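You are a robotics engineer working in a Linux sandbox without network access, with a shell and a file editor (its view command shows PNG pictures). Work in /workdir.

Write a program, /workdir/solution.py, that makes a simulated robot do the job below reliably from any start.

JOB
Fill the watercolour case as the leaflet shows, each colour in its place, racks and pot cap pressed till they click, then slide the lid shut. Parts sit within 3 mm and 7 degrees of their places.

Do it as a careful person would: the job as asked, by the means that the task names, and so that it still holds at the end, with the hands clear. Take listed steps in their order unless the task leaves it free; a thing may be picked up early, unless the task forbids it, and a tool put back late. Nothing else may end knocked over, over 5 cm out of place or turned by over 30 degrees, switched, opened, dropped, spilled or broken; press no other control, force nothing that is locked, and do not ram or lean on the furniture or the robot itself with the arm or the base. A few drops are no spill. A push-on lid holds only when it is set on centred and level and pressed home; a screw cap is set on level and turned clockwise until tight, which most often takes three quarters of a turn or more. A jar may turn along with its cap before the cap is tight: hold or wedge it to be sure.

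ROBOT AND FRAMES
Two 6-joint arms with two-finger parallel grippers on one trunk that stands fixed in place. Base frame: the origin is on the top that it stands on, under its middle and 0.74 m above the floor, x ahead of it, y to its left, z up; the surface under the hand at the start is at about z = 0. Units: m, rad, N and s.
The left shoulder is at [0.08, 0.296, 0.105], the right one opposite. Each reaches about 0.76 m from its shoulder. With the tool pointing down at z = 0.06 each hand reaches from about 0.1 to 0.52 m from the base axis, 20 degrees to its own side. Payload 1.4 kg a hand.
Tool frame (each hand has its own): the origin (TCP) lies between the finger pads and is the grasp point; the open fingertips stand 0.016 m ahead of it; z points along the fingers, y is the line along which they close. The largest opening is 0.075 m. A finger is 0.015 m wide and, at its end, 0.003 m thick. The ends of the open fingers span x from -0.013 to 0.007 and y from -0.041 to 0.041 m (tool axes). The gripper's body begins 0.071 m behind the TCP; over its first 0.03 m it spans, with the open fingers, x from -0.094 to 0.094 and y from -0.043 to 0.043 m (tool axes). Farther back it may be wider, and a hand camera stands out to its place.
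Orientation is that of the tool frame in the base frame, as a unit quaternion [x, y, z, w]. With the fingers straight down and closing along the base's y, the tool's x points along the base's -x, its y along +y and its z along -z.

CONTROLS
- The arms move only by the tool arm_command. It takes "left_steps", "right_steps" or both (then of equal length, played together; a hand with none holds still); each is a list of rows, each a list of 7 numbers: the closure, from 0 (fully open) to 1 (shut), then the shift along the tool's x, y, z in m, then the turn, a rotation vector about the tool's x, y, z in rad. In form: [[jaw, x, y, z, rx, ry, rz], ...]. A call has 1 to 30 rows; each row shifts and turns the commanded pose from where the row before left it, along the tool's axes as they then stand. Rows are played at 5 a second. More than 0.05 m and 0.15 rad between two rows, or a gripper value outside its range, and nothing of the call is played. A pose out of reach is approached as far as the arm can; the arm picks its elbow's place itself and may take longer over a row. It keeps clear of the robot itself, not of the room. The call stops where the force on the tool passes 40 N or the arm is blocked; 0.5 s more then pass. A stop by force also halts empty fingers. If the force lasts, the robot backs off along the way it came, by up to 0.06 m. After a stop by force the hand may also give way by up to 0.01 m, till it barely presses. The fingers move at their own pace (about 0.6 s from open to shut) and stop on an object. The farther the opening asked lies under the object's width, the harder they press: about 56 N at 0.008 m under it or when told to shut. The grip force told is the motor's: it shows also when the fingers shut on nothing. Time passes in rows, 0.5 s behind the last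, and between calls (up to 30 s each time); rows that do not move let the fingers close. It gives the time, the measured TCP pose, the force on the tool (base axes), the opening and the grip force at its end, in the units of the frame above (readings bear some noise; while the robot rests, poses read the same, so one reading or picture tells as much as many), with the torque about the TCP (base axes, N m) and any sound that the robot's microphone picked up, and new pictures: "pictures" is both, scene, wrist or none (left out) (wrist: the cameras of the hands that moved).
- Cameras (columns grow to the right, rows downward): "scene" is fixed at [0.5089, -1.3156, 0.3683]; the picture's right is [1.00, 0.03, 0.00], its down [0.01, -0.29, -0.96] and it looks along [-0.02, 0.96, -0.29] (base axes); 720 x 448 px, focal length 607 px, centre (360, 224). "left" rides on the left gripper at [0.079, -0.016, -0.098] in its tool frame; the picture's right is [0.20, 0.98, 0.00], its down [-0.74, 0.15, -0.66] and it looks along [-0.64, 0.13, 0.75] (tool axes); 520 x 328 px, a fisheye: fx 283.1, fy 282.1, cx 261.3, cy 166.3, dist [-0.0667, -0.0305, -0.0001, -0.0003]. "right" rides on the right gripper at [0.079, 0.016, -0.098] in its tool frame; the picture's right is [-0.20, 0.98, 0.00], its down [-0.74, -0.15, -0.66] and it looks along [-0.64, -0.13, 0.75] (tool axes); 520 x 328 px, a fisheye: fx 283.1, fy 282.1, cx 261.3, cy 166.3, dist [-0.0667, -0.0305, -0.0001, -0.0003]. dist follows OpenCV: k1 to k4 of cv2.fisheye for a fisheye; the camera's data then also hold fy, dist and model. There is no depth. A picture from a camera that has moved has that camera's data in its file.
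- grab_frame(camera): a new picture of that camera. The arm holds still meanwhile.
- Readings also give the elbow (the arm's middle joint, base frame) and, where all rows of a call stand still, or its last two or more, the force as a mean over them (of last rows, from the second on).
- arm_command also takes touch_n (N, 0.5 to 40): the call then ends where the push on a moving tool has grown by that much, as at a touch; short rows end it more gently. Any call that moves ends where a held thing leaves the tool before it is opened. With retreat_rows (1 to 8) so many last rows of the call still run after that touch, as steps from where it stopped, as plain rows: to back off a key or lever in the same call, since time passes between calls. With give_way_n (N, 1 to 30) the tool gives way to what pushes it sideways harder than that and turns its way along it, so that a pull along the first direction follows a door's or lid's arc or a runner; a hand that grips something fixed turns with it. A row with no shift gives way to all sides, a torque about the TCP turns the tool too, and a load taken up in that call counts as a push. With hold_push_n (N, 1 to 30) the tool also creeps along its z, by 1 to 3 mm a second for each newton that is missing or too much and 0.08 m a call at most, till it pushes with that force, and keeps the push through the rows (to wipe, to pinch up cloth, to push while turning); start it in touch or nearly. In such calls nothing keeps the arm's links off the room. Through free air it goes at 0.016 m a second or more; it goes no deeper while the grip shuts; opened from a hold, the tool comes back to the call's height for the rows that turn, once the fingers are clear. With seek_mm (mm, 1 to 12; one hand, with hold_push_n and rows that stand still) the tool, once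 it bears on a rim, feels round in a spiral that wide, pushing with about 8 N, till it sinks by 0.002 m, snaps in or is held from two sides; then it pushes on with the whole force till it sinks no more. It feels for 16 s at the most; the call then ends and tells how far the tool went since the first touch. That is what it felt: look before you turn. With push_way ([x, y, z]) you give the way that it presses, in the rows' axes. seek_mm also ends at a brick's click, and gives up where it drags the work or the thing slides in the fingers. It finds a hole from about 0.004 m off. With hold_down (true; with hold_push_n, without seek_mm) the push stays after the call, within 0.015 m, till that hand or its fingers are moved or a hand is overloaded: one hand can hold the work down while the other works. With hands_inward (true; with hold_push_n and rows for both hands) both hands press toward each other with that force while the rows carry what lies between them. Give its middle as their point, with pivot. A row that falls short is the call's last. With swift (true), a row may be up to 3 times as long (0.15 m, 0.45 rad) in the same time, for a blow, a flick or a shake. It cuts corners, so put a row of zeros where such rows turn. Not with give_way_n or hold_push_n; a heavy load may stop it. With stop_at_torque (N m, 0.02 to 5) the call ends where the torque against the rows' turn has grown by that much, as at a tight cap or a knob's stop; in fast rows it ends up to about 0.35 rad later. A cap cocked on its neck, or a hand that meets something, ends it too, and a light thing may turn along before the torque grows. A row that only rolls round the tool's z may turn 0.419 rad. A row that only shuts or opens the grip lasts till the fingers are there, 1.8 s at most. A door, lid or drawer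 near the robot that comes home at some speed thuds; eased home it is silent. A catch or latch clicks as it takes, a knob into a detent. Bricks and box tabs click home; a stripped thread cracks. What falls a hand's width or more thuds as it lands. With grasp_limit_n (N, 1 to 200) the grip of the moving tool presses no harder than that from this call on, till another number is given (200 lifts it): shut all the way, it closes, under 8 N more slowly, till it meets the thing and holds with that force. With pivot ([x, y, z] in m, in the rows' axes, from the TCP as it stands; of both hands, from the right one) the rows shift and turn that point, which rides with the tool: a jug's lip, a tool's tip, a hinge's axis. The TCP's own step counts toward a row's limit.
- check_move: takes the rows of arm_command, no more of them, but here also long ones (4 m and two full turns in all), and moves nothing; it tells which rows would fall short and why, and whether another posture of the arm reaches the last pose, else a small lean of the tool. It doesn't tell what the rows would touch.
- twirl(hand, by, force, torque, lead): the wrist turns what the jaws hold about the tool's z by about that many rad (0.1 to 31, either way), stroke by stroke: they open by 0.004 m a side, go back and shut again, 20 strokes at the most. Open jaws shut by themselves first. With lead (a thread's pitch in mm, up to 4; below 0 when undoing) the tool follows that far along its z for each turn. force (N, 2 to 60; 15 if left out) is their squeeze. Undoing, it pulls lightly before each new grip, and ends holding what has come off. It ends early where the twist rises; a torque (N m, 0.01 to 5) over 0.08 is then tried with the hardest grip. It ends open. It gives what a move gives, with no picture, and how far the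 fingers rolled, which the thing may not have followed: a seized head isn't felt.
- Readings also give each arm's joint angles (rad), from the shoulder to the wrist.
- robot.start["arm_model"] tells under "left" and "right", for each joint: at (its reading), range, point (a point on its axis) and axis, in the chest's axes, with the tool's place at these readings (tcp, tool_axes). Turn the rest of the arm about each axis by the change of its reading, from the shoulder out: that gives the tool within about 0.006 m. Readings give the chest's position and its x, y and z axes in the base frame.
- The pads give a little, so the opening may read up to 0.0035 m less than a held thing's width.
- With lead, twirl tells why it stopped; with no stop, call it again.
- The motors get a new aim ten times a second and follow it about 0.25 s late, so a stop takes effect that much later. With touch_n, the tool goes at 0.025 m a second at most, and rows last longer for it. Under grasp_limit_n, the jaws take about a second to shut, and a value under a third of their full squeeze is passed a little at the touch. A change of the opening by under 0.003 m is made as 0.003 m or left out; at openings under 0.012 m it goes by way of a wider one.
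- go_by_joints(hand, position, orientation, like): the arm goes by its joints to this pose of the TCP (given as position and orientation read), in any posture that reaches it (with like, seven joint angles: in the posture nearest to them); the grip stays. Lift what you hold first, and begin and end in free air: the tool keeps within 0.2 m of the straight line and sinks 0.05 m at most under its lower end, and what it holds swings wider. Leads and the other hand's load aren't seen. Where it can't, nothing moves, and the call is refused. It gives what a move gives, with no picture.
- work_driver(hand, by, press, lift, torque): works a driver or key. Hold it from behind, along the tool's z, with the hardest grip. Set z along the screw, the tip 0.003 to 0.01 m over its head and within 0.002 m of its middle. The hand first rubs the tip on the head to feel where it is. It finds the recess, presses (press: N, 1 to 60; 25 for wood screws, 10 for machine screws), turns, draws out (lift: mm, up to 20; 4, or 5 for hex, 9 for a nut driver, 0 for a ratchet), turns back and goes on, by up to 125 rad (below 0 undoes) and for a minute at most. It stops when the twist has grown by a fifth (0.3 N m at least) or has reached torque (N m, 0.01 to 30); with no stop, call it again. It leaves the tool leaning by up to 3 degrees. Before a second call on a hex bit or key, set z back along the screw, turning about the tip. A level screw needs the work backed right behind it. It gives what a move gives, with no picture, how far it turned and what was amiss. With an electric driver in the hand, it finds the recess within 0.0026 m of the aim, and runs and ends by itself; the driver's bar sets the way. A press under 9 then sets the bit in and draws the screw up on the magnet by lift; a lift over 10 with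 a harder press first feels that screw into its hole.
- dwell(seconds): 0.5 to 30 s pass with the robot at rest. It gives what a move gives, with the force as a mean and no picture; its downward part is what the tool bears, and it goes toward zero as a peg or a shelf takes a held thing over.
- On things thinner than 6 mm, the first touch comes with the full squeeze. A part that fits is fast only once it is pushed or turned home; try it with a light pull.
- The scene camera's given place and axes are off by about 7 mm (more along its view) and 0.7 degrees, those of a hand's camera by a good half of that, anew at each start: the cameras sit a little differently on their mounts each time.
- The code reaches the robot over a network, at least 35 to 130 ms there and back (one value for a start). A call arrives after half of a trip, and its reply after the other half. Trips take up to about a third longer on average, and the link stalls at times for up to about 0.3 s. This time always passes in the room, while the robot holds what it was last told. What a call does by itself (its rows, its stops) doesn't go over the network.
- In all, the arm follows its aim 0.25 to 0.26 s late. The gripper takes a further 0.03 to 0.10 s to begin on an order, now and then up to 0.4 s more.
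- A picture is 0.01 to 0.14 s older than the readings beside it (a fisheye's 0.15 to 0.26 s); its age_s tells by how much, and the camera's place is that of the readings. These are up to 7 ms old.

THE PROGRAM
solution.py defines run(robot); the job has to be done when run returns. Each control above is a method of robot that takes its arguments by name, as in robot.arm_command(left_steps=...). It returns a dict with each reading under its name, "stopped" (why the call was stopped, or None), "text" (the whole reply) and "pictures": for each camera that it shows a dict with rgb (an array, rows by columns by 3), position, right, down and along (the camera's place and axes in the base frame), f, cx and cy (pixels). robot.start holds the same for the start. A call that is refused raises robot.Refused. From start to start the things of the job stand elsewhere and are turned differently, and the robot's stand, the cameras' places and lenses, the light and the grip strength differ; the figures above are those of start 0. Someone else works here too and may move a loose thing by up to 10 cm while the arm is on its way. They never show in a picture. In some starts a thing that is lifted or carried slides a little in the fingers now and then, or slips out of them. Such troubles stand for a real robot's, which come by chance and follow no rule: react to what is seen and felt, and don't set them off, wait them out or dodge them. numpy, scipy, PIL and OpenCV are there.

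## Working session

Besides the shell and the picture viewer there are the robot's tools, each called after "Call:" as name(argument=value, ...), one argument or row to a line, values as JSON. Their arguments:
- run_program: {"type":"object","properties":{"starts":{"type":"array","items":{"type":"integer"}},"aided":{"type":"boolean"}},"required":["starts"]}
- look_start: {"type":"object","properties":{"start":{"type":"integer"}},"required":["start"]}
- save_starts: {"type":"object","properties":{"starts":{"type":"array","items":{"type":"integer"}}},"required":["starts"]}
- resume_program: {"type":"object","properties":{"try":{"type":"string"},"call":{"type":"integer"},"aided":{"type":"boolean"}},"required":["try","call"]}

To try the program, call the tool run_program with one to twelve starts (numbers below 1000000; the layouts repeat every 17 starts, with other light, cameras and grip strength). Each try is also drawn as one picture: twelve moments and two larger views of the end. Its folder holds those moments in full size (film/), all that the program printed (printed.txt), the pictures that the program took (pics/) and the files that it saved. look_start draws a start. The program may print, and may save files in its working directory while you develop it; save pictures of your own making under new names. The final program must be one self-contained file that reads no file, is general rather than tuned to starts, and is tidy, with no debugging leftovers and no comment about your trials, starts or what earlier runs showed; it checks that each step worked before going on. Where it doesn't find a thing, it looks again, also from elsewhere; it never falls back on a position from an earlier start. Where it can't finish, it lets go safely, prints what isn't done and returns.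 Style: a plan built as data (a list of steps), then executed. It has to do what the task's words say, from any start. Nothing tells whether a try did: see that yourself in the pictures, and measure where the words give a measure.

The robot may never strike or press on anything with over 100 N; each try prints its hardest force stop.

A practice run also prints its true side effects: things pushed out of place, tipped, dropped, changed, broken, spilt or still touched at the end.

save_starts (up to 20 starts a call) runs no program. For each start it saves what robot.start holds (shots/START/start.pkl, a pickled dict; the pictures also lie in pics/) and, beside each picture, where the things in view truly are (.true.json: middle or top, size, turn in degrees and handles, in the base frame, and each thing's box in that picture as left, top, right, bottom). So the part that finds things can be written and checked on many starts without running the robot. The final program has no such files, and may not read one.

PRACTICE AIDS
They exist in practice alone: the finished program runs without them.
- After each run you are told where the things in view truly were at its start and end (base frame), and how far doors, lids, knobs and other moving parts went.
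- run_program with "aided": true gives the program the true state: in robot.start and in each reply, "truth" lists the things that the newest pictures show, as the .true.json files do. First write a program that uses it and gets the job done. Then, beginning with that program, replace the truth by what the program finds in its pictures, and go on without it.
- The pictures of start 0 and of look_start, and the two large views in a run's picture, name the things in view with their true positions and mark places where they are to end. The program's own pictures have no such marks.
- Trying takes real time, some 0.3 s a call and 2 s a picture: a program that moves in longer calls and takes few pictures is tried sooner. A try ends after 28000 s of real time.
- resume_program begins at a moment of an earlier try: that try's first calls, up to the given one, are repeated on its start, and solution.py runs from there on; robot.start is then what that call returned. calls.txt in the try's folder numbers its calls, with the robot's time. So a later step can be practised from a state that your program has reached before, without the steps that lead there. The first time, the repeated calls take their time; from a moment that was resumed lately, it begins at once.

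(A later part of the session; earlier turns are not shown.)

```bash
cd /workdir
cat > ex3.py <<'E'
CAM={'left':np.array([0.079,-0.016,-0.098]),'right':np.array([0.079,0.016,-0.098])}
def look(a,T,dist,yaw,tilt=0.0,zmin=0.07,off=0.35):
    # camera ray (off rad from tool z toward fingers) passes through T
    R=Rz(yaw)@Ry(tilt)@DOWN
    d=R@np.array([-np.sin(off),-np.sign(CAM[a.h][1])*0.1,np.cos(off)])
    p=np.array(T)-d*dist-R@CAM[a.h]
    if p[2]<zmin: p=p-d*(zmin-p[2])/-d[2]
    if a.go(p,R,'look') is not None: a.pic()
def run(robot):
    t=time.time()
    a=A(robot,'left');b=A(robot,'right')
    a.go([0.3,0.4,0.1],DOWN)
    for j in (0,0.3,0.6,0.8,1.0):
        a.jaw=j;a.goq(a.cq,still=4);a.pic()
    a.jaw=0
    for yaw in (0,1.0,-1.0): look(a,[0.385,0.415,0.013],0.12,yaw,zmin=0.045,off=0.5)
    for yaw in (0,1.0,-1.3): look(a,[0.503,0.42,0.011],0.14,yaw,-0.1,zmin=0.045,off=0.5)
    look(a,[0.48,0.281,0.01],0.14,0.3,-0.1,zmin=0.05,off=0.6)
    a.go([0.3,0.25,0.12],DOWN)
    C=np.array([0.206,0.1,0.02]);ex=Rz(np.radians(-155))[:,0]
    for yaw in (0.43,-0.3,-1.14,-1.9,-2.71):
        for dist,s in ((0.27,0),(0.17,0.06),(0.17,-0.06)):
            look(a,C+s*ex,dist,yaw,0,zmin=0.085,off=0.45)
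    a.go([0.3,0.25,0.12],DOWN)
    b.go([0.3,-0.3,0.12],DOWN)
    for T in ([0.207,-0.115,0.015],[0.284,-0.314,0.015],[0.307,-0.171,0.018],[0.456,-0.224,0.024],[0.11,-0.16,0.005]):
        for yaw in (0.2,1.57):
            look(b,T,0.14 if T[0]<0.3 else 0.2,yaw,0,zmin=0.06,off=0.5)
    a.save();b.save();print('time',time.time()-t)
E
cat base.py ex3.py > solution.py
```

```text
(no output)
```

Call:
run_program(
  starts=[13],
  aided=true,
)

```text
start 13: the program ran to its end; ended at 90 s after 78 calls; force stops 0; side effects: none; picture: runs/005_start13/film.png
truly, at the start (base frame, m): watercolour case middle [0.206, 0.1, 0.026], turned -155.0 degrees; paint pan middle [0.243, 0.46, 0.013], turned 23.0 degrees; paint pan middle [0.385, 0.415, 0.013], turned -30.0 degrees; paint pan middle [0.125, 0.418, 0.007], turned 81.0 degrees; paint pan middle [0.446, 0.555, 0.013], turned 92.0 degrees; paint pan middle [0.214, 0.525, 0.013], turned 110.0 degrees; paint pan middle [0.48, 0.281, 0.01], turned -87.0 degrees; paint pan middle [0.29, 0.327, 0.013], turned -131.0 degrees; paint pan middle [0.409, 0.334, 0.013], turned 169.0 degrees; paint pan middle [0.264, 0.53, 0.013], turned 117.0 degrees; paint pan middle [0.531, 0.522, 0.01], turned 10.0 degrees; mixing well middle [0.099, -0.06, 0.009], turned 167.0 degrees; mixing well middle [0.207, -0.115, 0.015], turned -117.0 degrees; rinsing pot middle [0.284, -0.314, 0.015], turned 120.0 degrees; travel brush middle [0.307, -0.171, 0.018], turned -90.0 degrees; sliding lid middle [0.456, -0.224, 0.024], turned 93.0 degrees
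truly, at the end (base frame, m): watercolour case middle [0.206, 0.1, 0.026], turned -155.0 degrees; paint pan middle [0.446, 0.555, 0.013], turned 91.0 degrees; paint pan middle [0.48, 0.281, 0.01], turned -87.0 degrees; paint pan middle [0.29, 0.327, 0.013], turned -131.0 degrees; paint pan middle [0.264, 0.53, 0.013], turned 117.0 degrees; paint pan middle [0.531, 0.522, 0.01], turned 10.0 degrees; mixing well middle [0.099, -0.06, 0.009], turned 167.0 degrees; mixing well middle [0.207, -0.115, 0.015], turned -117.0 degrees; rinsing pot middle [0.284, -0.314, 0.015], turned 120.0 degrees; travel brush middle [0.307, -0.171, 0.018], turned -90.0 degrees; sliding lid middle [0.456, -0.224, 0.024], turned 93.0 degrees; pan rack middle [0.503, 0.419, 0.011], turned -120.0 degrees; pan rack middle [0.378, 0.537, 0.011], turned -93.0 degrees; pot cap middle [0.109, -0.164, 0.005], turned 4.0 degrees; parts board middle [0.355, 0.43, 0.003], turned -90.0 degrees; parts board middle [0.355, -0.17, 0.01], turned -90.0 degrees
ad [ -5. -19.  23. -37.   4.  13.] mm [ 1.1 -2.9 -1.8] None [1.6, -2.5, 0.3] 35.6 
look cmd-q mrad [  1.  15. -17. -14.  -2. -32.] mm [ 6.1 -2.8 -0. ] None [-2.0, 1.5, -1.9] 37.0 
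look cmd-q mrad [ -8. -15. -19.  26.   4. -21.] mm [-3.   2.6  7.7] None [-0.9, 0.3, -2.2] 38.9 
look cmd-q mrad [ -9.  18.  20. -47.   4.  18.] mm [ 0.9 -5.6 -9.6] None [1.0, 0.0, 0.7] 40.2 
look cmd-q mrad [  2.  16. -16. -14.  -2. -33.] mm [ 6.2 -3.1 -1.2] None [-2.6, 2.0, -1.4] 41.6 
look cmd-q mrad [ -9. -14. -14.  17.   2. -26.] mm [-1.   1.3  6.5] None [-0.2, 0.8, -1.2] 43.7 
look cmd-q mrad [ -2.   9.  20. -42.   5.  21.] mm [ 1.  -3.9 -8.2] None [1.0, -0.6, 1.2] 45.0 
look cmd-q mrad [  6.  19. -20. -13.  -0. -38.] mm [ 8.7 -4.1 -1.1] None [-1.1, 3.1, -2.0] 46.5 
look cmd-q mrad [ -8. -18. -15.  20.   2. -23.] mm [-1.5  0.8  7.6] None [-0.3, 1.3, -2.6] 48.4 
look cmd-q mrad [ -0.  13.  18. -39.   4.  25.] mm [ 0.5 -3.3 -8. ] None [0.8, -0.3, 1.9] 49.9 
look cmd-q mrad [  4.  11.  -4. -20.  -0. -35.] mm [ 5.7 -4.3 -2.1] None [-1.0, 1.6, -0.3] 51.4 
look cmd-q mrad [-10. -17. -16.  23.  -0. -32.] mm [-2.7 -0.5  7.8] None [0.6, 0.2, -2.3] 53.4 
look cmd-q mrad [ -9.  17.  16. -41.   4.  37.] mm [-0.9 -4.  -7.7] None [-0.6, 0.4, 0.2] 54.9 
look cmd-q mrad [ -3.  12.  10. -17.  -0. -31.] mm [ 0.5 -3.1 -5. ] None [0.1, -0.4, 1.5] 56.4 
 cmd-q mrad [  6.  11. -12.  10. -10.  33.] mm [ 0.8 -2.   0.6] None [-2.7, 0.2, -1.4] 61.3 
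 cmd-q mrad [ -3. -23.  23. -38. -11.  10.] mm [ 2.8 -3.3 -1.4] None [2.3, -0.6, 1.3] 62.5 
look cmd-q mrad [  2.  -9.  20. -36. -14. -32.] mm [ 2.9  1.9 -4. ] None [1.7, 2.0, 1.1] 64.2 
look cmd-q mrad [ 10.  -0.   7. -13.  -9.  33.] mm [ 1.6  1.6 -1.5] None [0.2, 0.1, 0.6] 67.1 
look cmd-q mrad [  1. -17.   9. -10.   9. -23.] mm [0.3 2.6 1.2] None [2.0, -0.1, 1.5] 70.0 
look cmd-q mrad [ 13. -21.  16.   0.   5.  32.] mm [-2.9  3.5  0. ] None [1.9, -0.7, 0.0] 72.8 
look cmd-q mrad [ 10.  11. -14.  18.  -2. -49.] mm [-2.   4.2  1. ] None [-2.2, -2.6, -1.6] 75.7 
look cmd-q mrad [  7. -22.  15.   7.  -2.  36.] mm [-3.8 -1.6  2.2] None [3.3, 1.2, -0.2] 78.6 
look cmd-q mrad [ -4.  17. -14.  20.   3. -33.] mm [-1.8 -0.1 -2.5] None [-5.0, -1.9, -1.3] 81.5 
look cmd-q mrad [  7. -30.  15. -18.   3.  18.] mm [1.5 4.1 7.1] None [5.7, 0.8, 1.4] 84.5 
look cmd-q mrad [ 13.  -8.  12. -24. -11. -44.] mm [ 0.7  3.7 -2.8] None [1.9, 1.1, 1.4] 87.5 
look cmd-q mrad [ 93.  32. -24. -21. -11. 353.] mm [ 8.  10.4  0.4] None [-1.2, -1.0, 0.7] 90.0 
time 44.95339012145996
```

```bash
cd /workdir; R=$(ls -d runs/*|tail -1); grep -E "UNREACH|time" $R/printed.txt; ls $R/pics/*.png | xargs -n1 basename | tr '\n' ' '
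```

```text
time 44.95339012145996
000_left.png 000_right.png 000_scene.png 003_left.png 006_left.png 008_left.png 010_left.png 013_left.png 015_left.png 017_left.png 020_left.png 022_left.png 024_left.png 027_left.png 029_left.png 033_left.png 035_left.png 037_left.png 039_left.png 042_left.png 044_left.png 046_left.png 048_left.png 051_left.png 053_left.png 055_left.png 057_left.png 060_left.png 062_left.png 064_left.png 069_right.png 072_right.png 074_right.png 077_right.png 079_right.png 082_right.png 084_right.png 087_right.png 089_right.png 092_right.png 
```

```bash
cd /workdir; R=runs/005_start13/pics; python3 mp.py pics/a.png 1.5 2 $R/0{03,13,15,17,22,24}_left.png; python3 mp.py pics/b.png 1.5 2 $R/0{35,37,42,44,53,55}_left.png
```

```text
(no output)
```

View /workdir/pics/a.png

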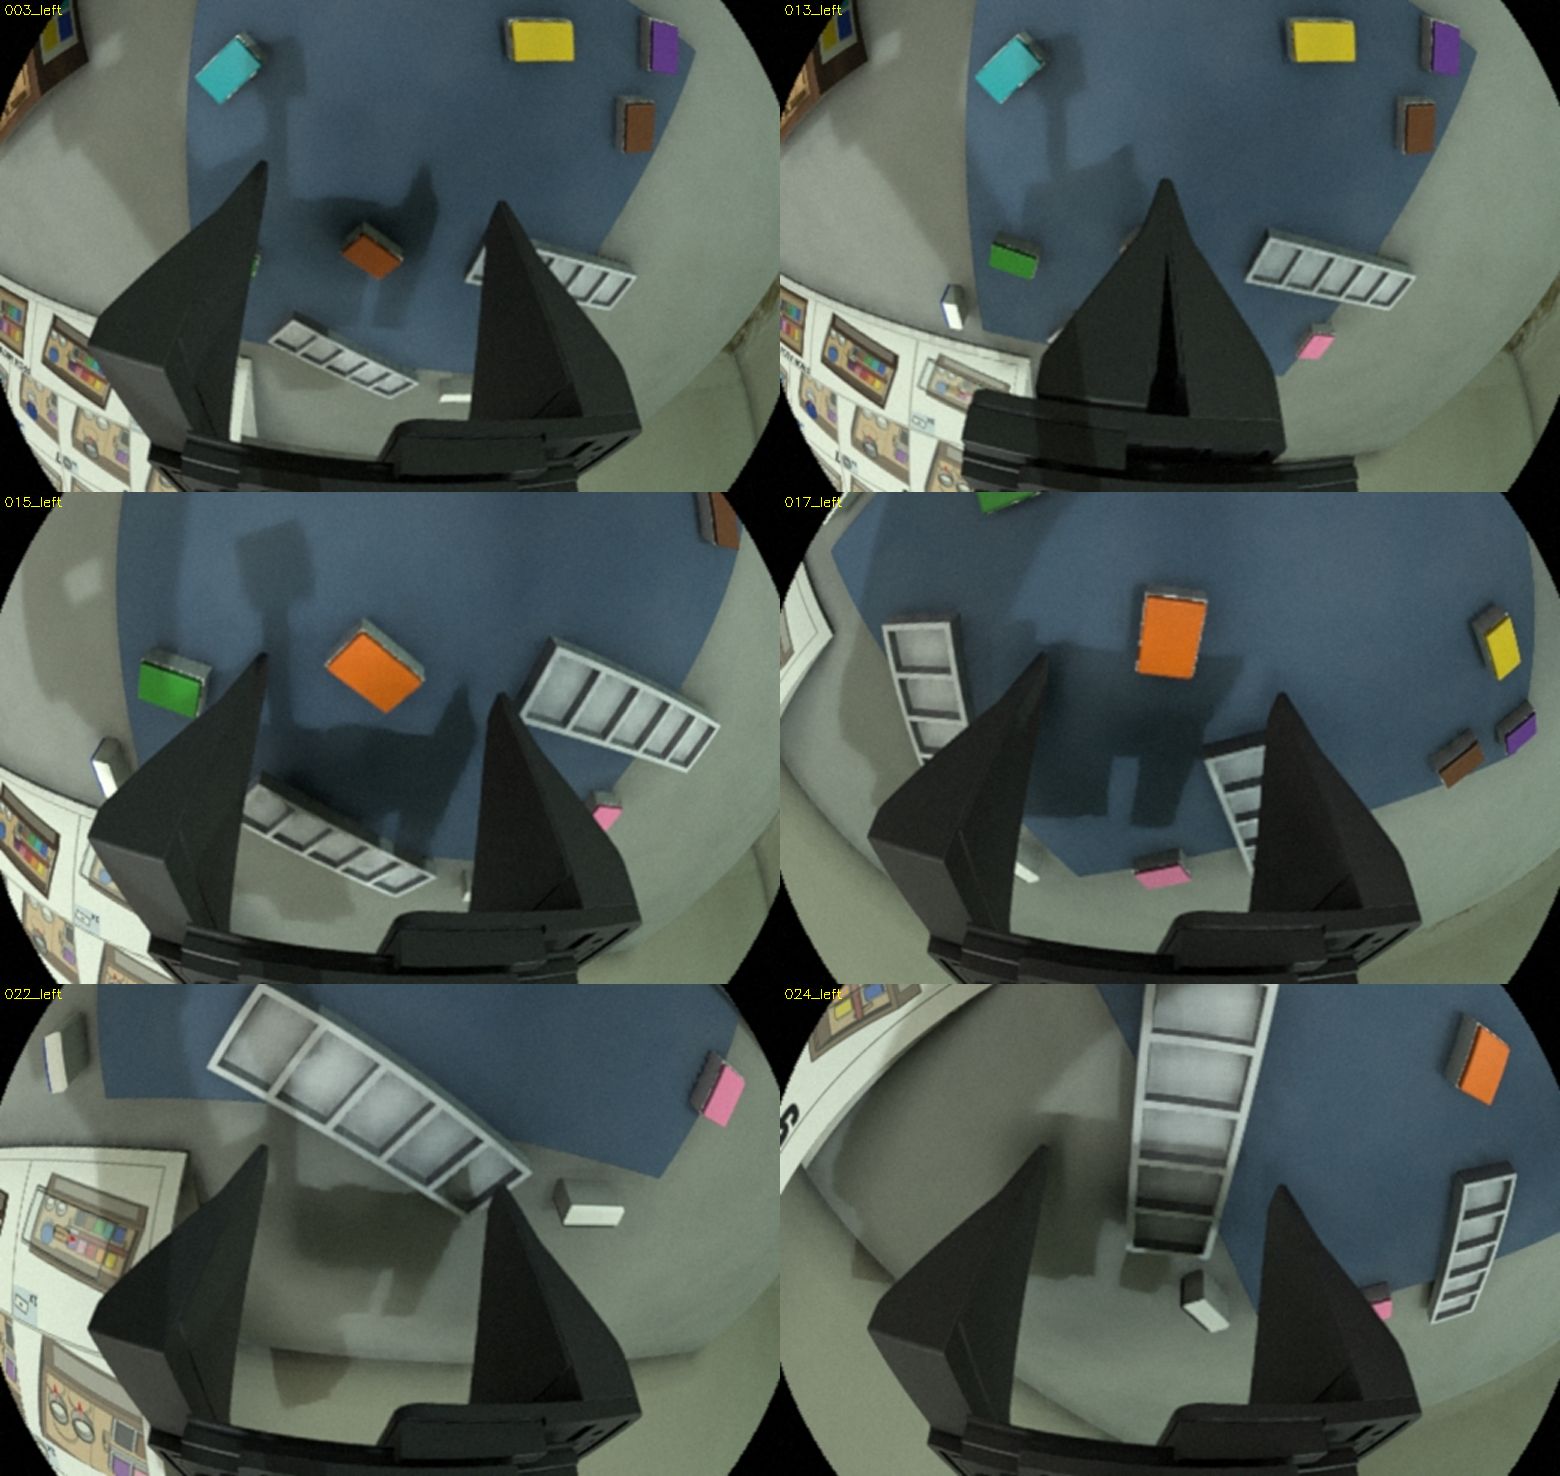

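View /workdir/pics/b.png

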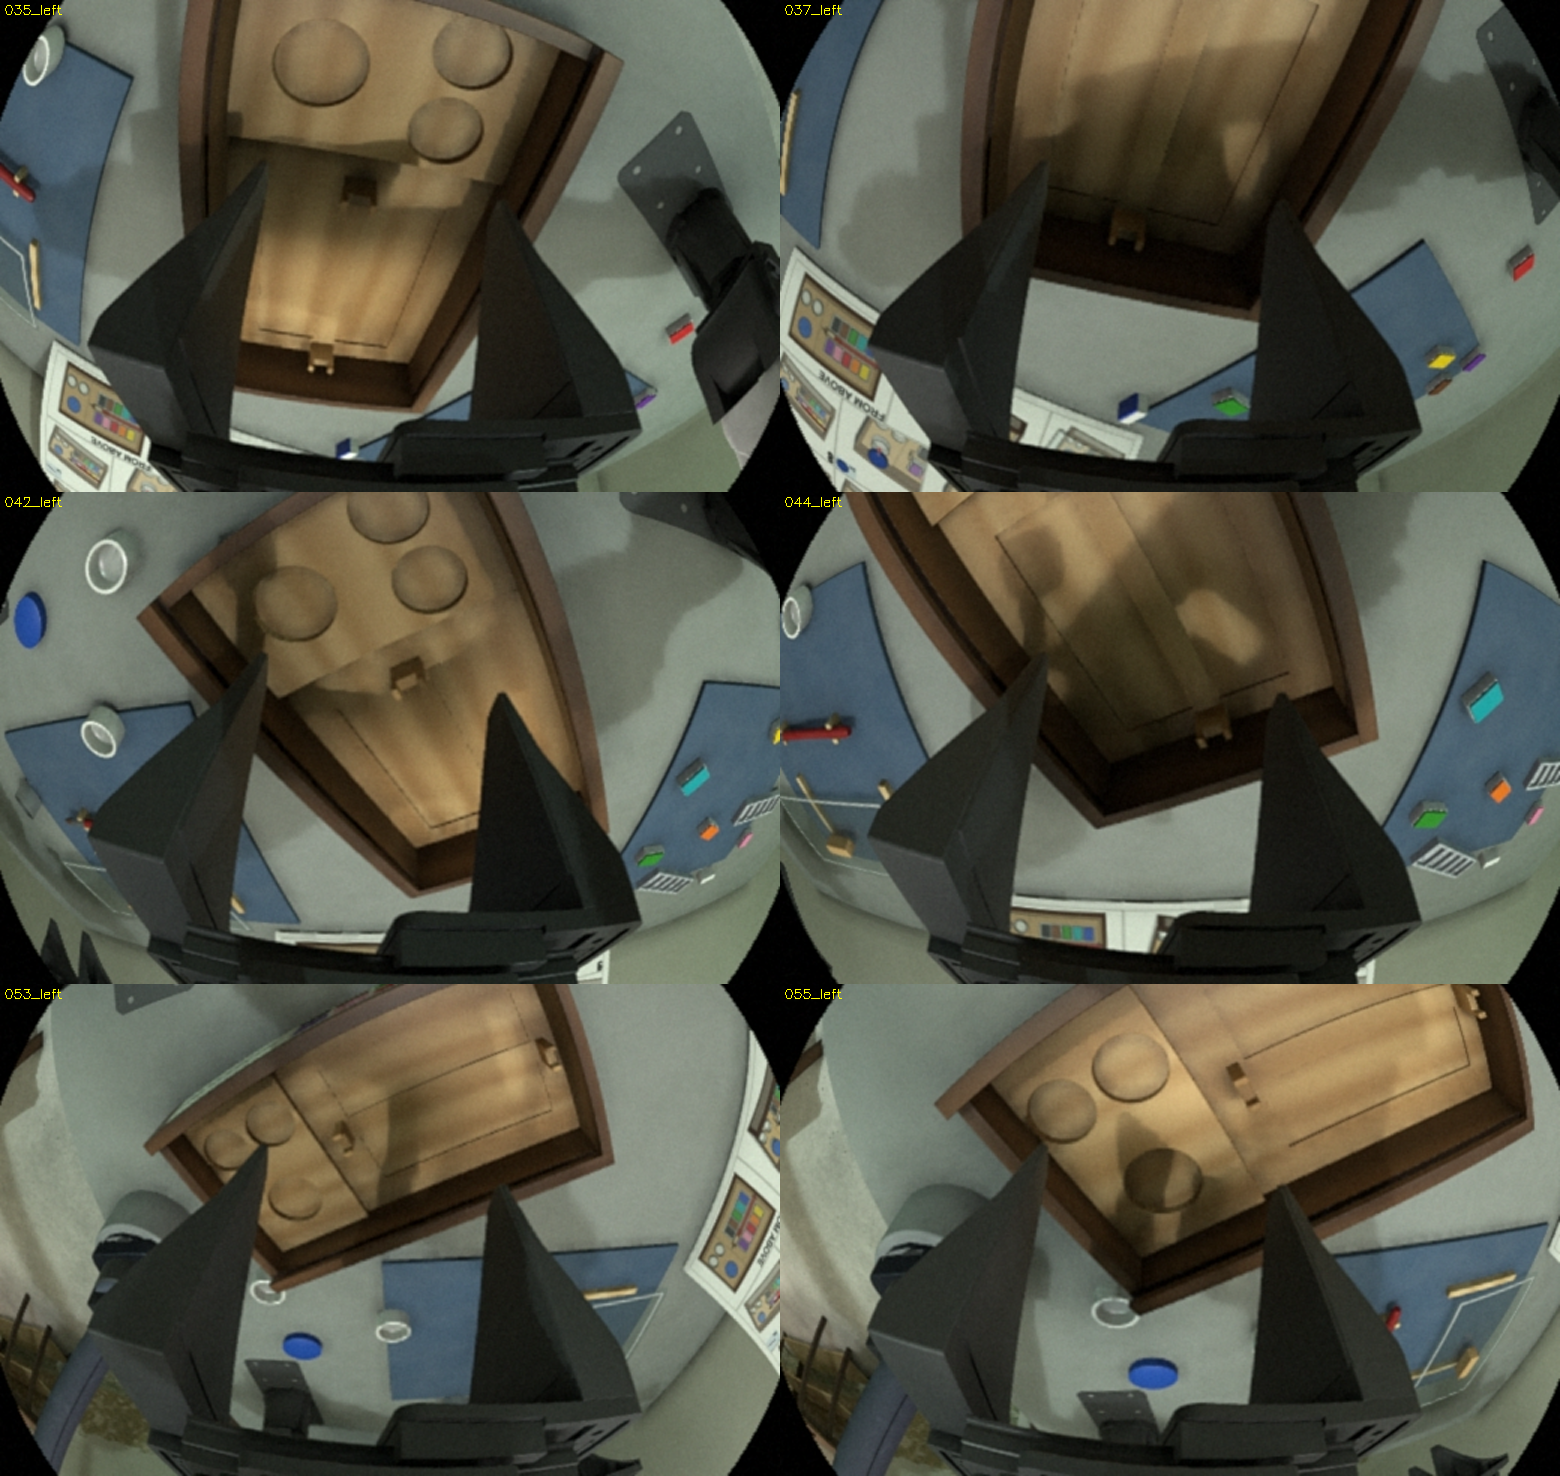

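```bash
cd /workdir; R=runs/005_start13/pics; python3 mp.py pics/a.png 1.5 2 $R/0{69,74,82,84,87,89}_right.png
```

```text
(no output)
```

View /workdir/pics/a.png

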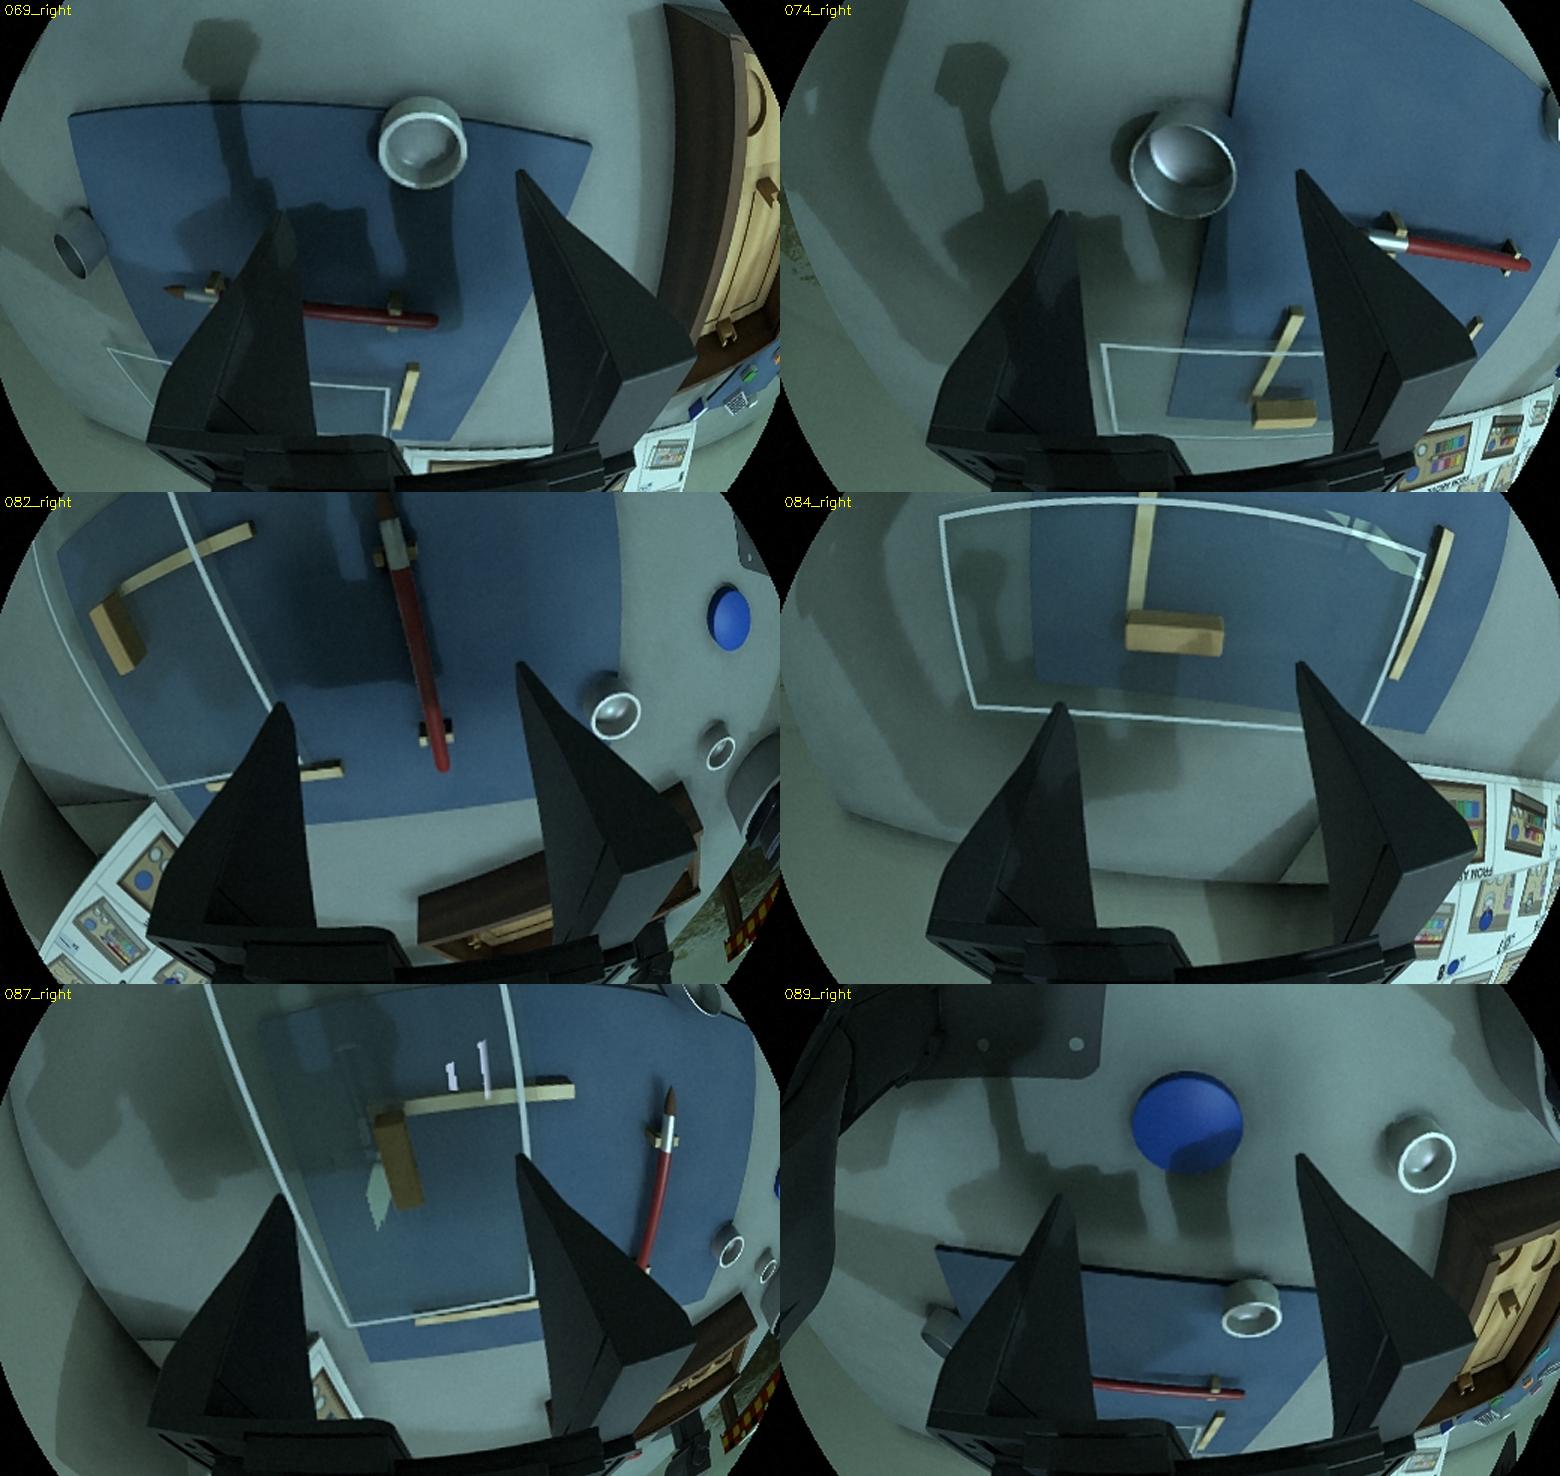

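```bash
cd /workdir; python3 - <<'E'
import pickle,cv2,numpy as np
L=pickle.load(open('runs/005_start13/log_left.pkl','rb'))
P=[x for x in L if x['tag']=='pic']
print([x['r']['left_finger_gap'] for x in P[:6]])
ims=[]
for i in (0,2,4):
    im=P[i]['pic']['rgb'][90:,40:450,::-1]
    im=(255*(im/255.)**0.5).astype(np.uint8)
    im=cv2.resize(im,None,fx=2.5,fy=2.5,interpolation=cv2.INTER_CUBIC)
    for u in range(50,450,50): cv2.line(im,(int((u-40+.5)*2.5),0),(int((u-40+.5)*2.5),8),(0,255,255)); cv2.putText(im,str(u),(int((u-40)*2.5),20),0,0.4,(0,255,255))
    for v in range(100,328,50): cv2.line(im,(0,int((v-90+.5)*2.5)),(8,int((v-90+.5)*2.5)),(0,255,255)); cv2.putText(im,str(v),(10,int((v-90)*2.5)),0,0.4,(0,255,255))
    ims.append(im)
cv2.imwrite('pics/a.png',np.vstack(ims))
E
```

```text
[0.075, 0.0529, 0.0299, 0.015, 0.0, 0.075]
```

View /workdir/pics/a.png

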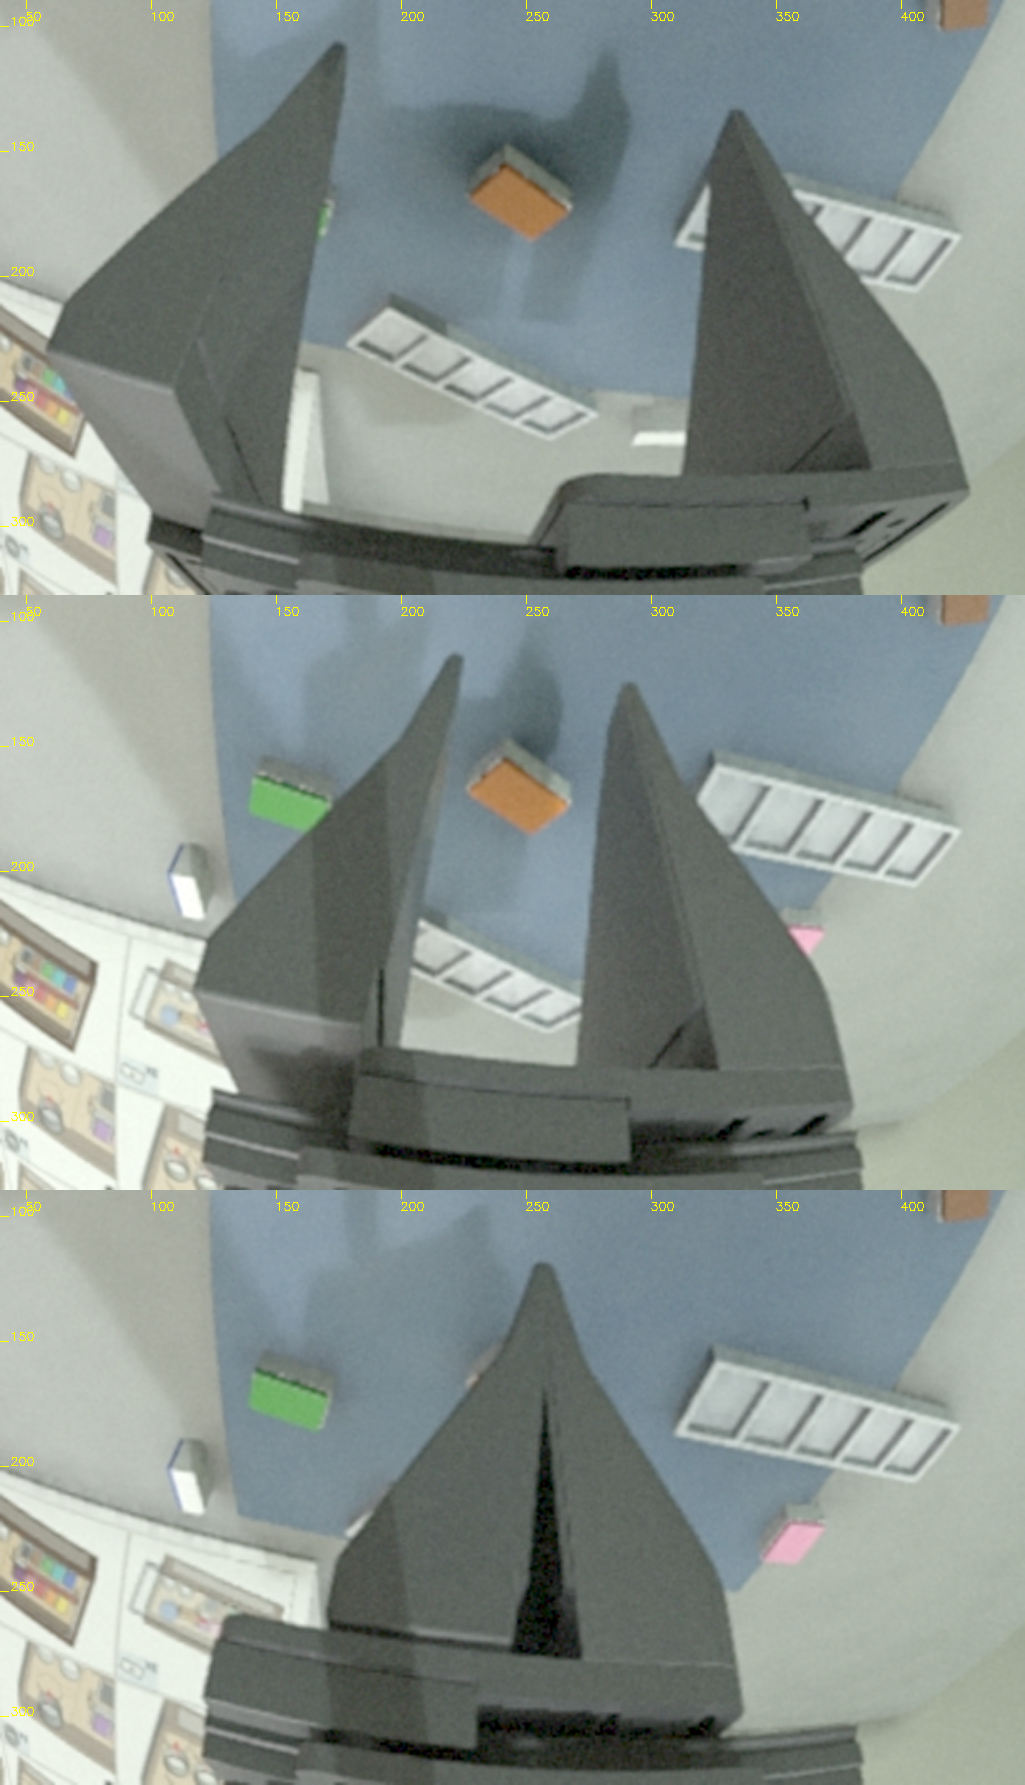

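```bash
cd /workdir; cat >> cam.py <<'E'
def rays(c,uv):
    uv=np.asarray(uv,float)
    x=(uv[...,0]-c['cx'])/c['f'];y=(uv[...,1]-c['cy'])/c.get('fy',c['f'])
    if 'dist' not in c: d=np.stack([x,y,np.ones_like(x)],-1);d/=np.linalg.norm(d,axis=-1,keepdims=True)
    else:
        r=np.hypot(x,y)+1e-12;k=c['dist'];T=np.linspace(0,1.35,400);t2=T*T
        th=np.interp(r,T*(1+t2*(k[0]+t2*(k[1]+t2*(k[2]+t2*k[3])))),T)
        d=np.stack([x/r*np.sin(th),y/r*np.sin(th),np.cos(th)],-1)
    return d@np.array([c['right'],c['down'],c['along']])
def tri(O,D):
    A=sum(np.eye(3)-np.outer(d,d) for d in D);b=sum((np.eye(3)-np.outer(d,d))@o for o,d in zip(O,D))
    p=np.linalg.solve(A,b);return p,max(np.linalg.norm(np.cross(p-o,d)) for o,d in zip(O,D))
E
python3 - <<'E'
from cam import *;from base import *
L=pickle.load(open('runs/005_start13/log_left.pkl','rb'))
P=[x for x in L if x['tag']=='pic']
x=P[0];p,R=fk('left',x['q']);c=dict(x['pic'])
c['position']=R.T@(c['position']-p)
for k in('right','down','along'):c[k]=R.T@c[k]
print({k:v for k,v in c.items() if k!='rgb'})
V={'A tip':[(340,44),(457,60),(540,74)],'A knee':[(270,120),(397,150),(500,165)],'A sh':[(66,302),(208,345),(338,370)],'A corner':[(48,347),(196,393),(329,427)],'A inner front':[(175,387),(368,427),(512,450)],
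'B tip':[(737,111),(629,89),(548,74)],'B iknee':[(715,160),(610,135)],'B ifb':[(870,467),(718,475),(582,470)],'B sh':[(935,378),(818,375),(718,375)],'B ob':[(960,463),(843,473),(738,477)],'B car':[(970,492),(853,513),(743,522)],'B car2':[(565,480),(362,455),(225,425)]}
for k,v in V.items():
    s=-1 if k[0]=='A' else 1
    uv=np.array(v)/2.5+[39.5,89.5];D=rays(c,uv);O=[c['position']-[0,s*g/2,0] for g in (0.075,0.03,0)][:len(v)]
    p,e=tri(O,D);print(k,np.round(p*1000,1),round(e*1000,2))
for s in (0,1,2,3):
  d=pickle.load(open(f'shots/{s}/start.pkl','rb'))
  for h in('left','right'):
    p,R=fk(h,jint(h,d[h+'_joint angles']));c=d['pictures'][h]
    print(h,R.T@(c['position']-p),R.T@c['right'],R.T@c['along'],c['f'],c['fy'],c['cx'],c['cy'],c['dist'])
E
```

```text
{'position': array([ 0.0778, -0.0159, -0.0977]), 'right': array([0.203 , 0.9791, 0.0016]), 'down': array([-0.7379,  0.1541, -0.6571]), 'along': array([-0.6436,  0.1323,  0.7538]), 'f': 283.1, 'cx': 261.3, 'cy': 166.3, 'fy': 282.1, 'dist': array([-0.0667, -0.0305, -0.0001, -0.0003]), 'model': 'fisheye', 'age_s': 0.159}
A tip [11.1 -5.  12.6] 0.26
A knee [  9.7 -10.7 -13. ] 1.11
A sh [ 12.1 -26.7 -56.1] 0.57
A corner [ 12.1 -26.3 -63.2] 0.39
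A inner front [ 12.4  -6.9 -62.9] 0.23
B tip [10.8 -3.2 13.6] 0.27
B iknee [-1.3 -3.6 13.7] 0.61
B ifb [ 11.4   1.2 -63.9] 0.49
B sh [ 10.3  19.4 -48.2] 0.55
B ob [  9.2  20.4 -63.1] 0.19
B car [ 10.1  20.  -69.2] 0.61
B car2 [  9.5 -37.9 -64.8] 0.45
left [ 0.0783 -0.0175 -0.0977] [0.2025 0.9793 0.002 ] [-0.6423  0.1313  0.7552] 283.1 282.1 261.3 166.3 [-0.0667 -0.0305 -0.0001 -0.0003]
right [ 0.0785  0.0157 -0.0988] [-0.2026  0.9793  0.0022] [-0.6424 -0.1347  0.7545] 283.1 282.1 261.3 166.3 [-0.0667 -0.0305 -0.0001 -0.0003]
left [ 0.0786 -0.0153 -0.098 ] [0.2042 0.9789 0.0016] [-0.6437  0.1331  0.7535] 283.1 282.1 261.3 166.3 [-0.0667 -0.0305 -0.0001 -0.0003]
right [ 0.0789  0.0169 -0.0984] [-0.2031  0.9792  0.    ] [-0.6447 -0.1337  0.7527] 283.1 282.1 261.3 166.3 [-0.0667 -0.0305 -0.0001 -0.0003]
left [ 0.0794 -0.0156 -0.0975] [0.2028 0.9791 0.0009] [-0.6426  0.1326  0.7547] 283.1 282.1 261.3 166.3 [-0.0667 -0.0305 -0.0001 -0.0003]
right [ 0.0792  0.0167 -0.0986] [-0.2021  0.9794  0.0003] [-0.6434 -0.1329  0.7539] 283.1 282.1 261.3 166.3 [-0.0667 -0.0305 -0.0001 -0.0003]
left [ 0.078  -0.0154 -0.0979] [ 0.2027  0.9792 -0.0015] [-0.6441  0.1345  0.7529] 283.1 282.1 261.3 166.3 [-0.0667 -0.0305 -0.0001 -0.0003]
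right [ 0.0778  0.0169 -0.0987] [-0.2023  0.9793 -0.0022] [-0.6437 -0.1313  0.7539] 283.1 282.1 261.3 166.3 [-0.0667 -0.0305 -0.0001 -0.0003]
```

```bash
cd /workdir
cat > fit.py <<'E'
from cam import *;from base import *
def seg(a,b,step=0.004,trim=0.0015):
    a=np.array(a,float);b=np.array(b,float);L=np.linalg.norm(b-a);t=(b-a)/L
    s=np.linspace(trim,L-trim,max(2,int(L/step)));return a+s[:,None]*t,np.tile(t,(len(s),1))
def hidden(P,eye,boxes):
    d=eye-P;d=np.where(abs(d)<1e-9,1e-9,d);out=np.zeros(len(P),bool)
    for lo,hi in boxes:
        t1=(np.array(lo)+2e-4-P)/d;t2=(np.array(hi)-2e-4-P)/d
        a=np.minimum(t1,t2).max(1);b=np.maximum(t1,t2).min(1);out|=(b>np.maximum(a,0))
    return out
def fingermask(c,h,gap):
    Rc=np.array([c['right'],c['down'],c['along']]).T
    s=-1 if h=='left' else 1
    M=np.array([[-0.2027*s,0.9792,0],[-0.7385,-0.153*s,-0.657],[-0.6435,-0.133*s,0.754]]).T
    cc=dict(c,position=np.array([0.0785,0.016*s,-0.098]),right=M[:,0],down=M[:,1],along=M[:,2])
    g=cv2.GaussianBlur(c['rgb'].astype(np.float32),(0,0),1)
    m=np.zeros(g.shape[:2],np.uint8)
    for k in(-1,1):
        V=np.array([[9,-2,18],[9,5,18],[-8,-2,18],[-8,5,18],[10,27,-48],[10,27,-66],[10,-2,-66],[-70,-2,-66],[-70,20,-66]])/1000
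        V=V*[1,k,1]+[0,k*gap/2,0]
        Q=np.vstack([V[i]+(V[j]-V[i])*t for i in range(9) for j in range(i) for t in(0,.5,1)])
        cv2.fillConvexPoly(m,cv2.convexHull(proj(cc,Q).astype(np.int32)),1)
    m[268:]=1
    m=cv2.dilate(m,np.ones((13,13),np.uint8))
    yy,xx=np.mgrid[:328,:520];m[np.hypot(xx-261,yy-166)>245]=1
    return m>0
def moved(c,x):
    Q=Rot.from_rotvec(x[3:6]).as_matrix()
    return dict(c,position=c['position']+x[:3],right=Q@c['right'],down=Q@c['down'],along=Q@c['along'])
def search(img,bad,uv,n,L):
    s=np.arange(-L-1,L+1.01,0.5);t=np.stack([-n[:,1],n[:,0]],1);pr=0
    for o in(-1.5,0,1.5):
        m=(uv[:,None]+o*t[:,None]+s[None,:,None]*n[:,None]).astype(np.float32)
        pr=pr+cv2.remap(img,m[...,0],m[...,1],cv2.INTER_CUBIC,borderMode=cv2.BORDER_REPLICATE)/3
    m=(uv[:,None]+s[None,:,None]*n[:,None]).astype(np.float32)
    b=cv2.remap(bad.astype(np.uint8),m[...,0],m[...,1],cv2.INTER_NEAREST,borderValue=1)>0
    g=pr[:,2:]-pr[:,:-2];g=np.linalg.norm(g,axis=2) if g.ndim==3 else g
    g[b[:,1:-1]]=0
    pk=(g[:,1:-1]>g[:,:-2])&(g[:,1:-1]>=g[:,2:])&(g[:,:-2]>0)&(g[:,2:]>0)
    off=s[2:-2]+0.25*(g[:,:-2]-g[:,2:])/np.minimum(g[:,:-2]-2*g[:,1:-1]+g[:,2:],-1e-9)
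    return np.where(pk,off,0),g[:,1:-1]*pk
def normals(c,P,T):
    uv=proj(c,P);t=proj(c,P+1e-4*T)-uv;t/=np.linalg.norm(t,axis=1,keepdims=True)+1e-12
    return uv,np.stack([-t[:,1],t[:,0]],1)
def prep(c): return np.sqrt(cv2.GaussianBlur(c['rgb'].astype(np.float32),(0,0),0.6)+4)
def fitcam(c,model,bad,img,scales=(16,10,6,4,3,2),prior=(0.02,0.1),x=None):
    x=np.zeros(6) if x is None else x.copy();W=np.diag(1/np.repeat(prior,3)**2)
    for L in scales:
      for rep in range(2):
        cc=moved(c,x);P,T=model(cc['position'])[:2];uv,n=normals(cc,P,T)
        k=(uv[:,0]>2)&(uv[:,0]<517)&(uv[:,1]>2)&(uv[:,1]<325);k[k]=~bad[uv[k,1].astype(int),uv[k,0].astype(int)]
        P,uv,n=P[k],uv[k],n[k]
        off,g=search(img,bad,uv,n,L+1)
        J=np.stack([((proj(moved(c,x+1e-5*e),P)-uv)*n).sum(1)/1e-5 for e in np.eye(6)],1);dx=np.zeros(6)
        for it in range(6):
            r=off-(J@dx)[:,None];w=g/(g+0.3)*np.exp(-r*r/(2*(L/2.5)**2))*(g>0.08)
            i=w.argmax(1);a=np.arange(len(i));w=w[a,i]
            dx=np.linalg.solve(J.T@(J*w[:,None])+W,J.T@(w*off[a,i])-W@x)
        x=x+dx
    return x,w.mean(),len(w)
def draw(c,P,sc=2,col=(0,255,0),im=None,gam=0.6):
    if im is None: im=cv2.resize((255*(c['rgb'][:,:,::-1]/255.)**gam).astype(np.uint8),None,fx=sc,fy=sc,interpolation=cv2.INTER_CUBIC)
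    for u,v in np.round((proj(c,P)+0.5)*sc-0.5).astype(int):
        if 0<=u<im.shape[1] and 0<=v<im.shape[0]: im[v,u]=col;im[max(v-1,0),u]=col
    return im
def local(c,p,yaw):
    Z=Rz(yaw).T
    return dict(c,position=Z@(c['position']-p),right=Z@c['right'],down=Z@c['down'],along=Z@c['along'])
E
cat > c1.py <<'E'
from fit import *
L=pickle.load(open('runs/005_start13/log_left.pkl','rb'))
P=[x for x in L if x['tag']=='pic'][12:]
a,b,H=0.128,0.075,0.051
def outer(eye):
    E=[]
    for s in(-1,1):
        if s*eye[1]>b: E+=[seg([-a,s*b,0],[a,s*b,0])]
        else: E+=[seg([-a,s*b,H],[a,s*b,H])]
        z=H if s<0 else 0.042
        E+=[seg([s*a,-b,0],[s*a,b,0])] if s*eye[0]>a else [seg([s*a,-b,z],[s*a,b,z])]
    return np.vstack([e[0] for e in E]),np.vstack([e[1] for e in E])
ims=[];out=[]
for x in P:
    c=local(x['pic'],np.array([0.206,0.1,0]),np.radians(-155));bad=fingermask(c,'left',0.075)
    g=cv2.GaussianBlur(c['rgb'].astype(np.float32),(0,0),1);w=np.clip((np.log(g[...,0]+3)-np.log(g[...,2]+3))/0.3,0,1)*3
    d,sc,n=fitcam(c,outer,bad,np.dstack([w,w*0,w*0]),scales=(30,20,14,8,4,2))
    print(np.round(d[:3]*1000,1),np.round(np.degrees(d[3:]),2),round(sc,2),n)
    im=draw(c,outer(c['position'])[0],1,(0,0,255));ims.append(draw(moved(c,d),outer(c['position'])[0],1,im=im));out.append((c,d,bad,x['q'],x['cq']))
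pickle.dump(out,open('c1.pkl','wb'))
cv2.imwrite('pics/a.png',np.vstack([np.hstack(ims[i:i+3]) for i in (0,3,6,12)]))
E
python3 c1.py
```

```text
[-1.  -4.1 -4.9] [0.91 1.78 0.17] 0.71 85
[ 0.4 -2.8 -3.8] [-0.51  1.47  2.88] 0.71 58
[-1.9  1.5 -1.9] [0.53 1.33 4.36] 0.73 71
[ 2.3  7.9 -7.2] [1.53 1.78 4.43] 0.73 115
[ 0.5 -1.2 -0.9] [-0.41  1.45  2.84] 0.73 103
[ 7.7  4.8 -4.1] [0.74 2.12 4.33] 0.77 81
[14.2  1.2 -8.2] [2.81 2.49 5.23] 0.65 129
[ 3.7 -2.8  0.7] [0.17 1.49 2.41] 0.72 117
[15.   3.8 -1.8] [0.93 2.36 4.55] 0.75 85
[  7.1 -22.7  -8.7] [6.48 0.24 3.32] 0.66 136
[ 5.2 -0.2  2.4] [0.05 1.1  2.04] 0.73 92
[15.7 -3.8 -1.8] [2.35 1.3  4.17] 0.71 118
[10.9 -6.6  0.6] [2.11 1.3  5.08] 0.72 105
[ 7.6 -5.   2. ] [0.51 0.99 1.92] 0.76 71
[13.3 -7.5  2.2] [1.19 1.36 4.75] 0.7 70
```

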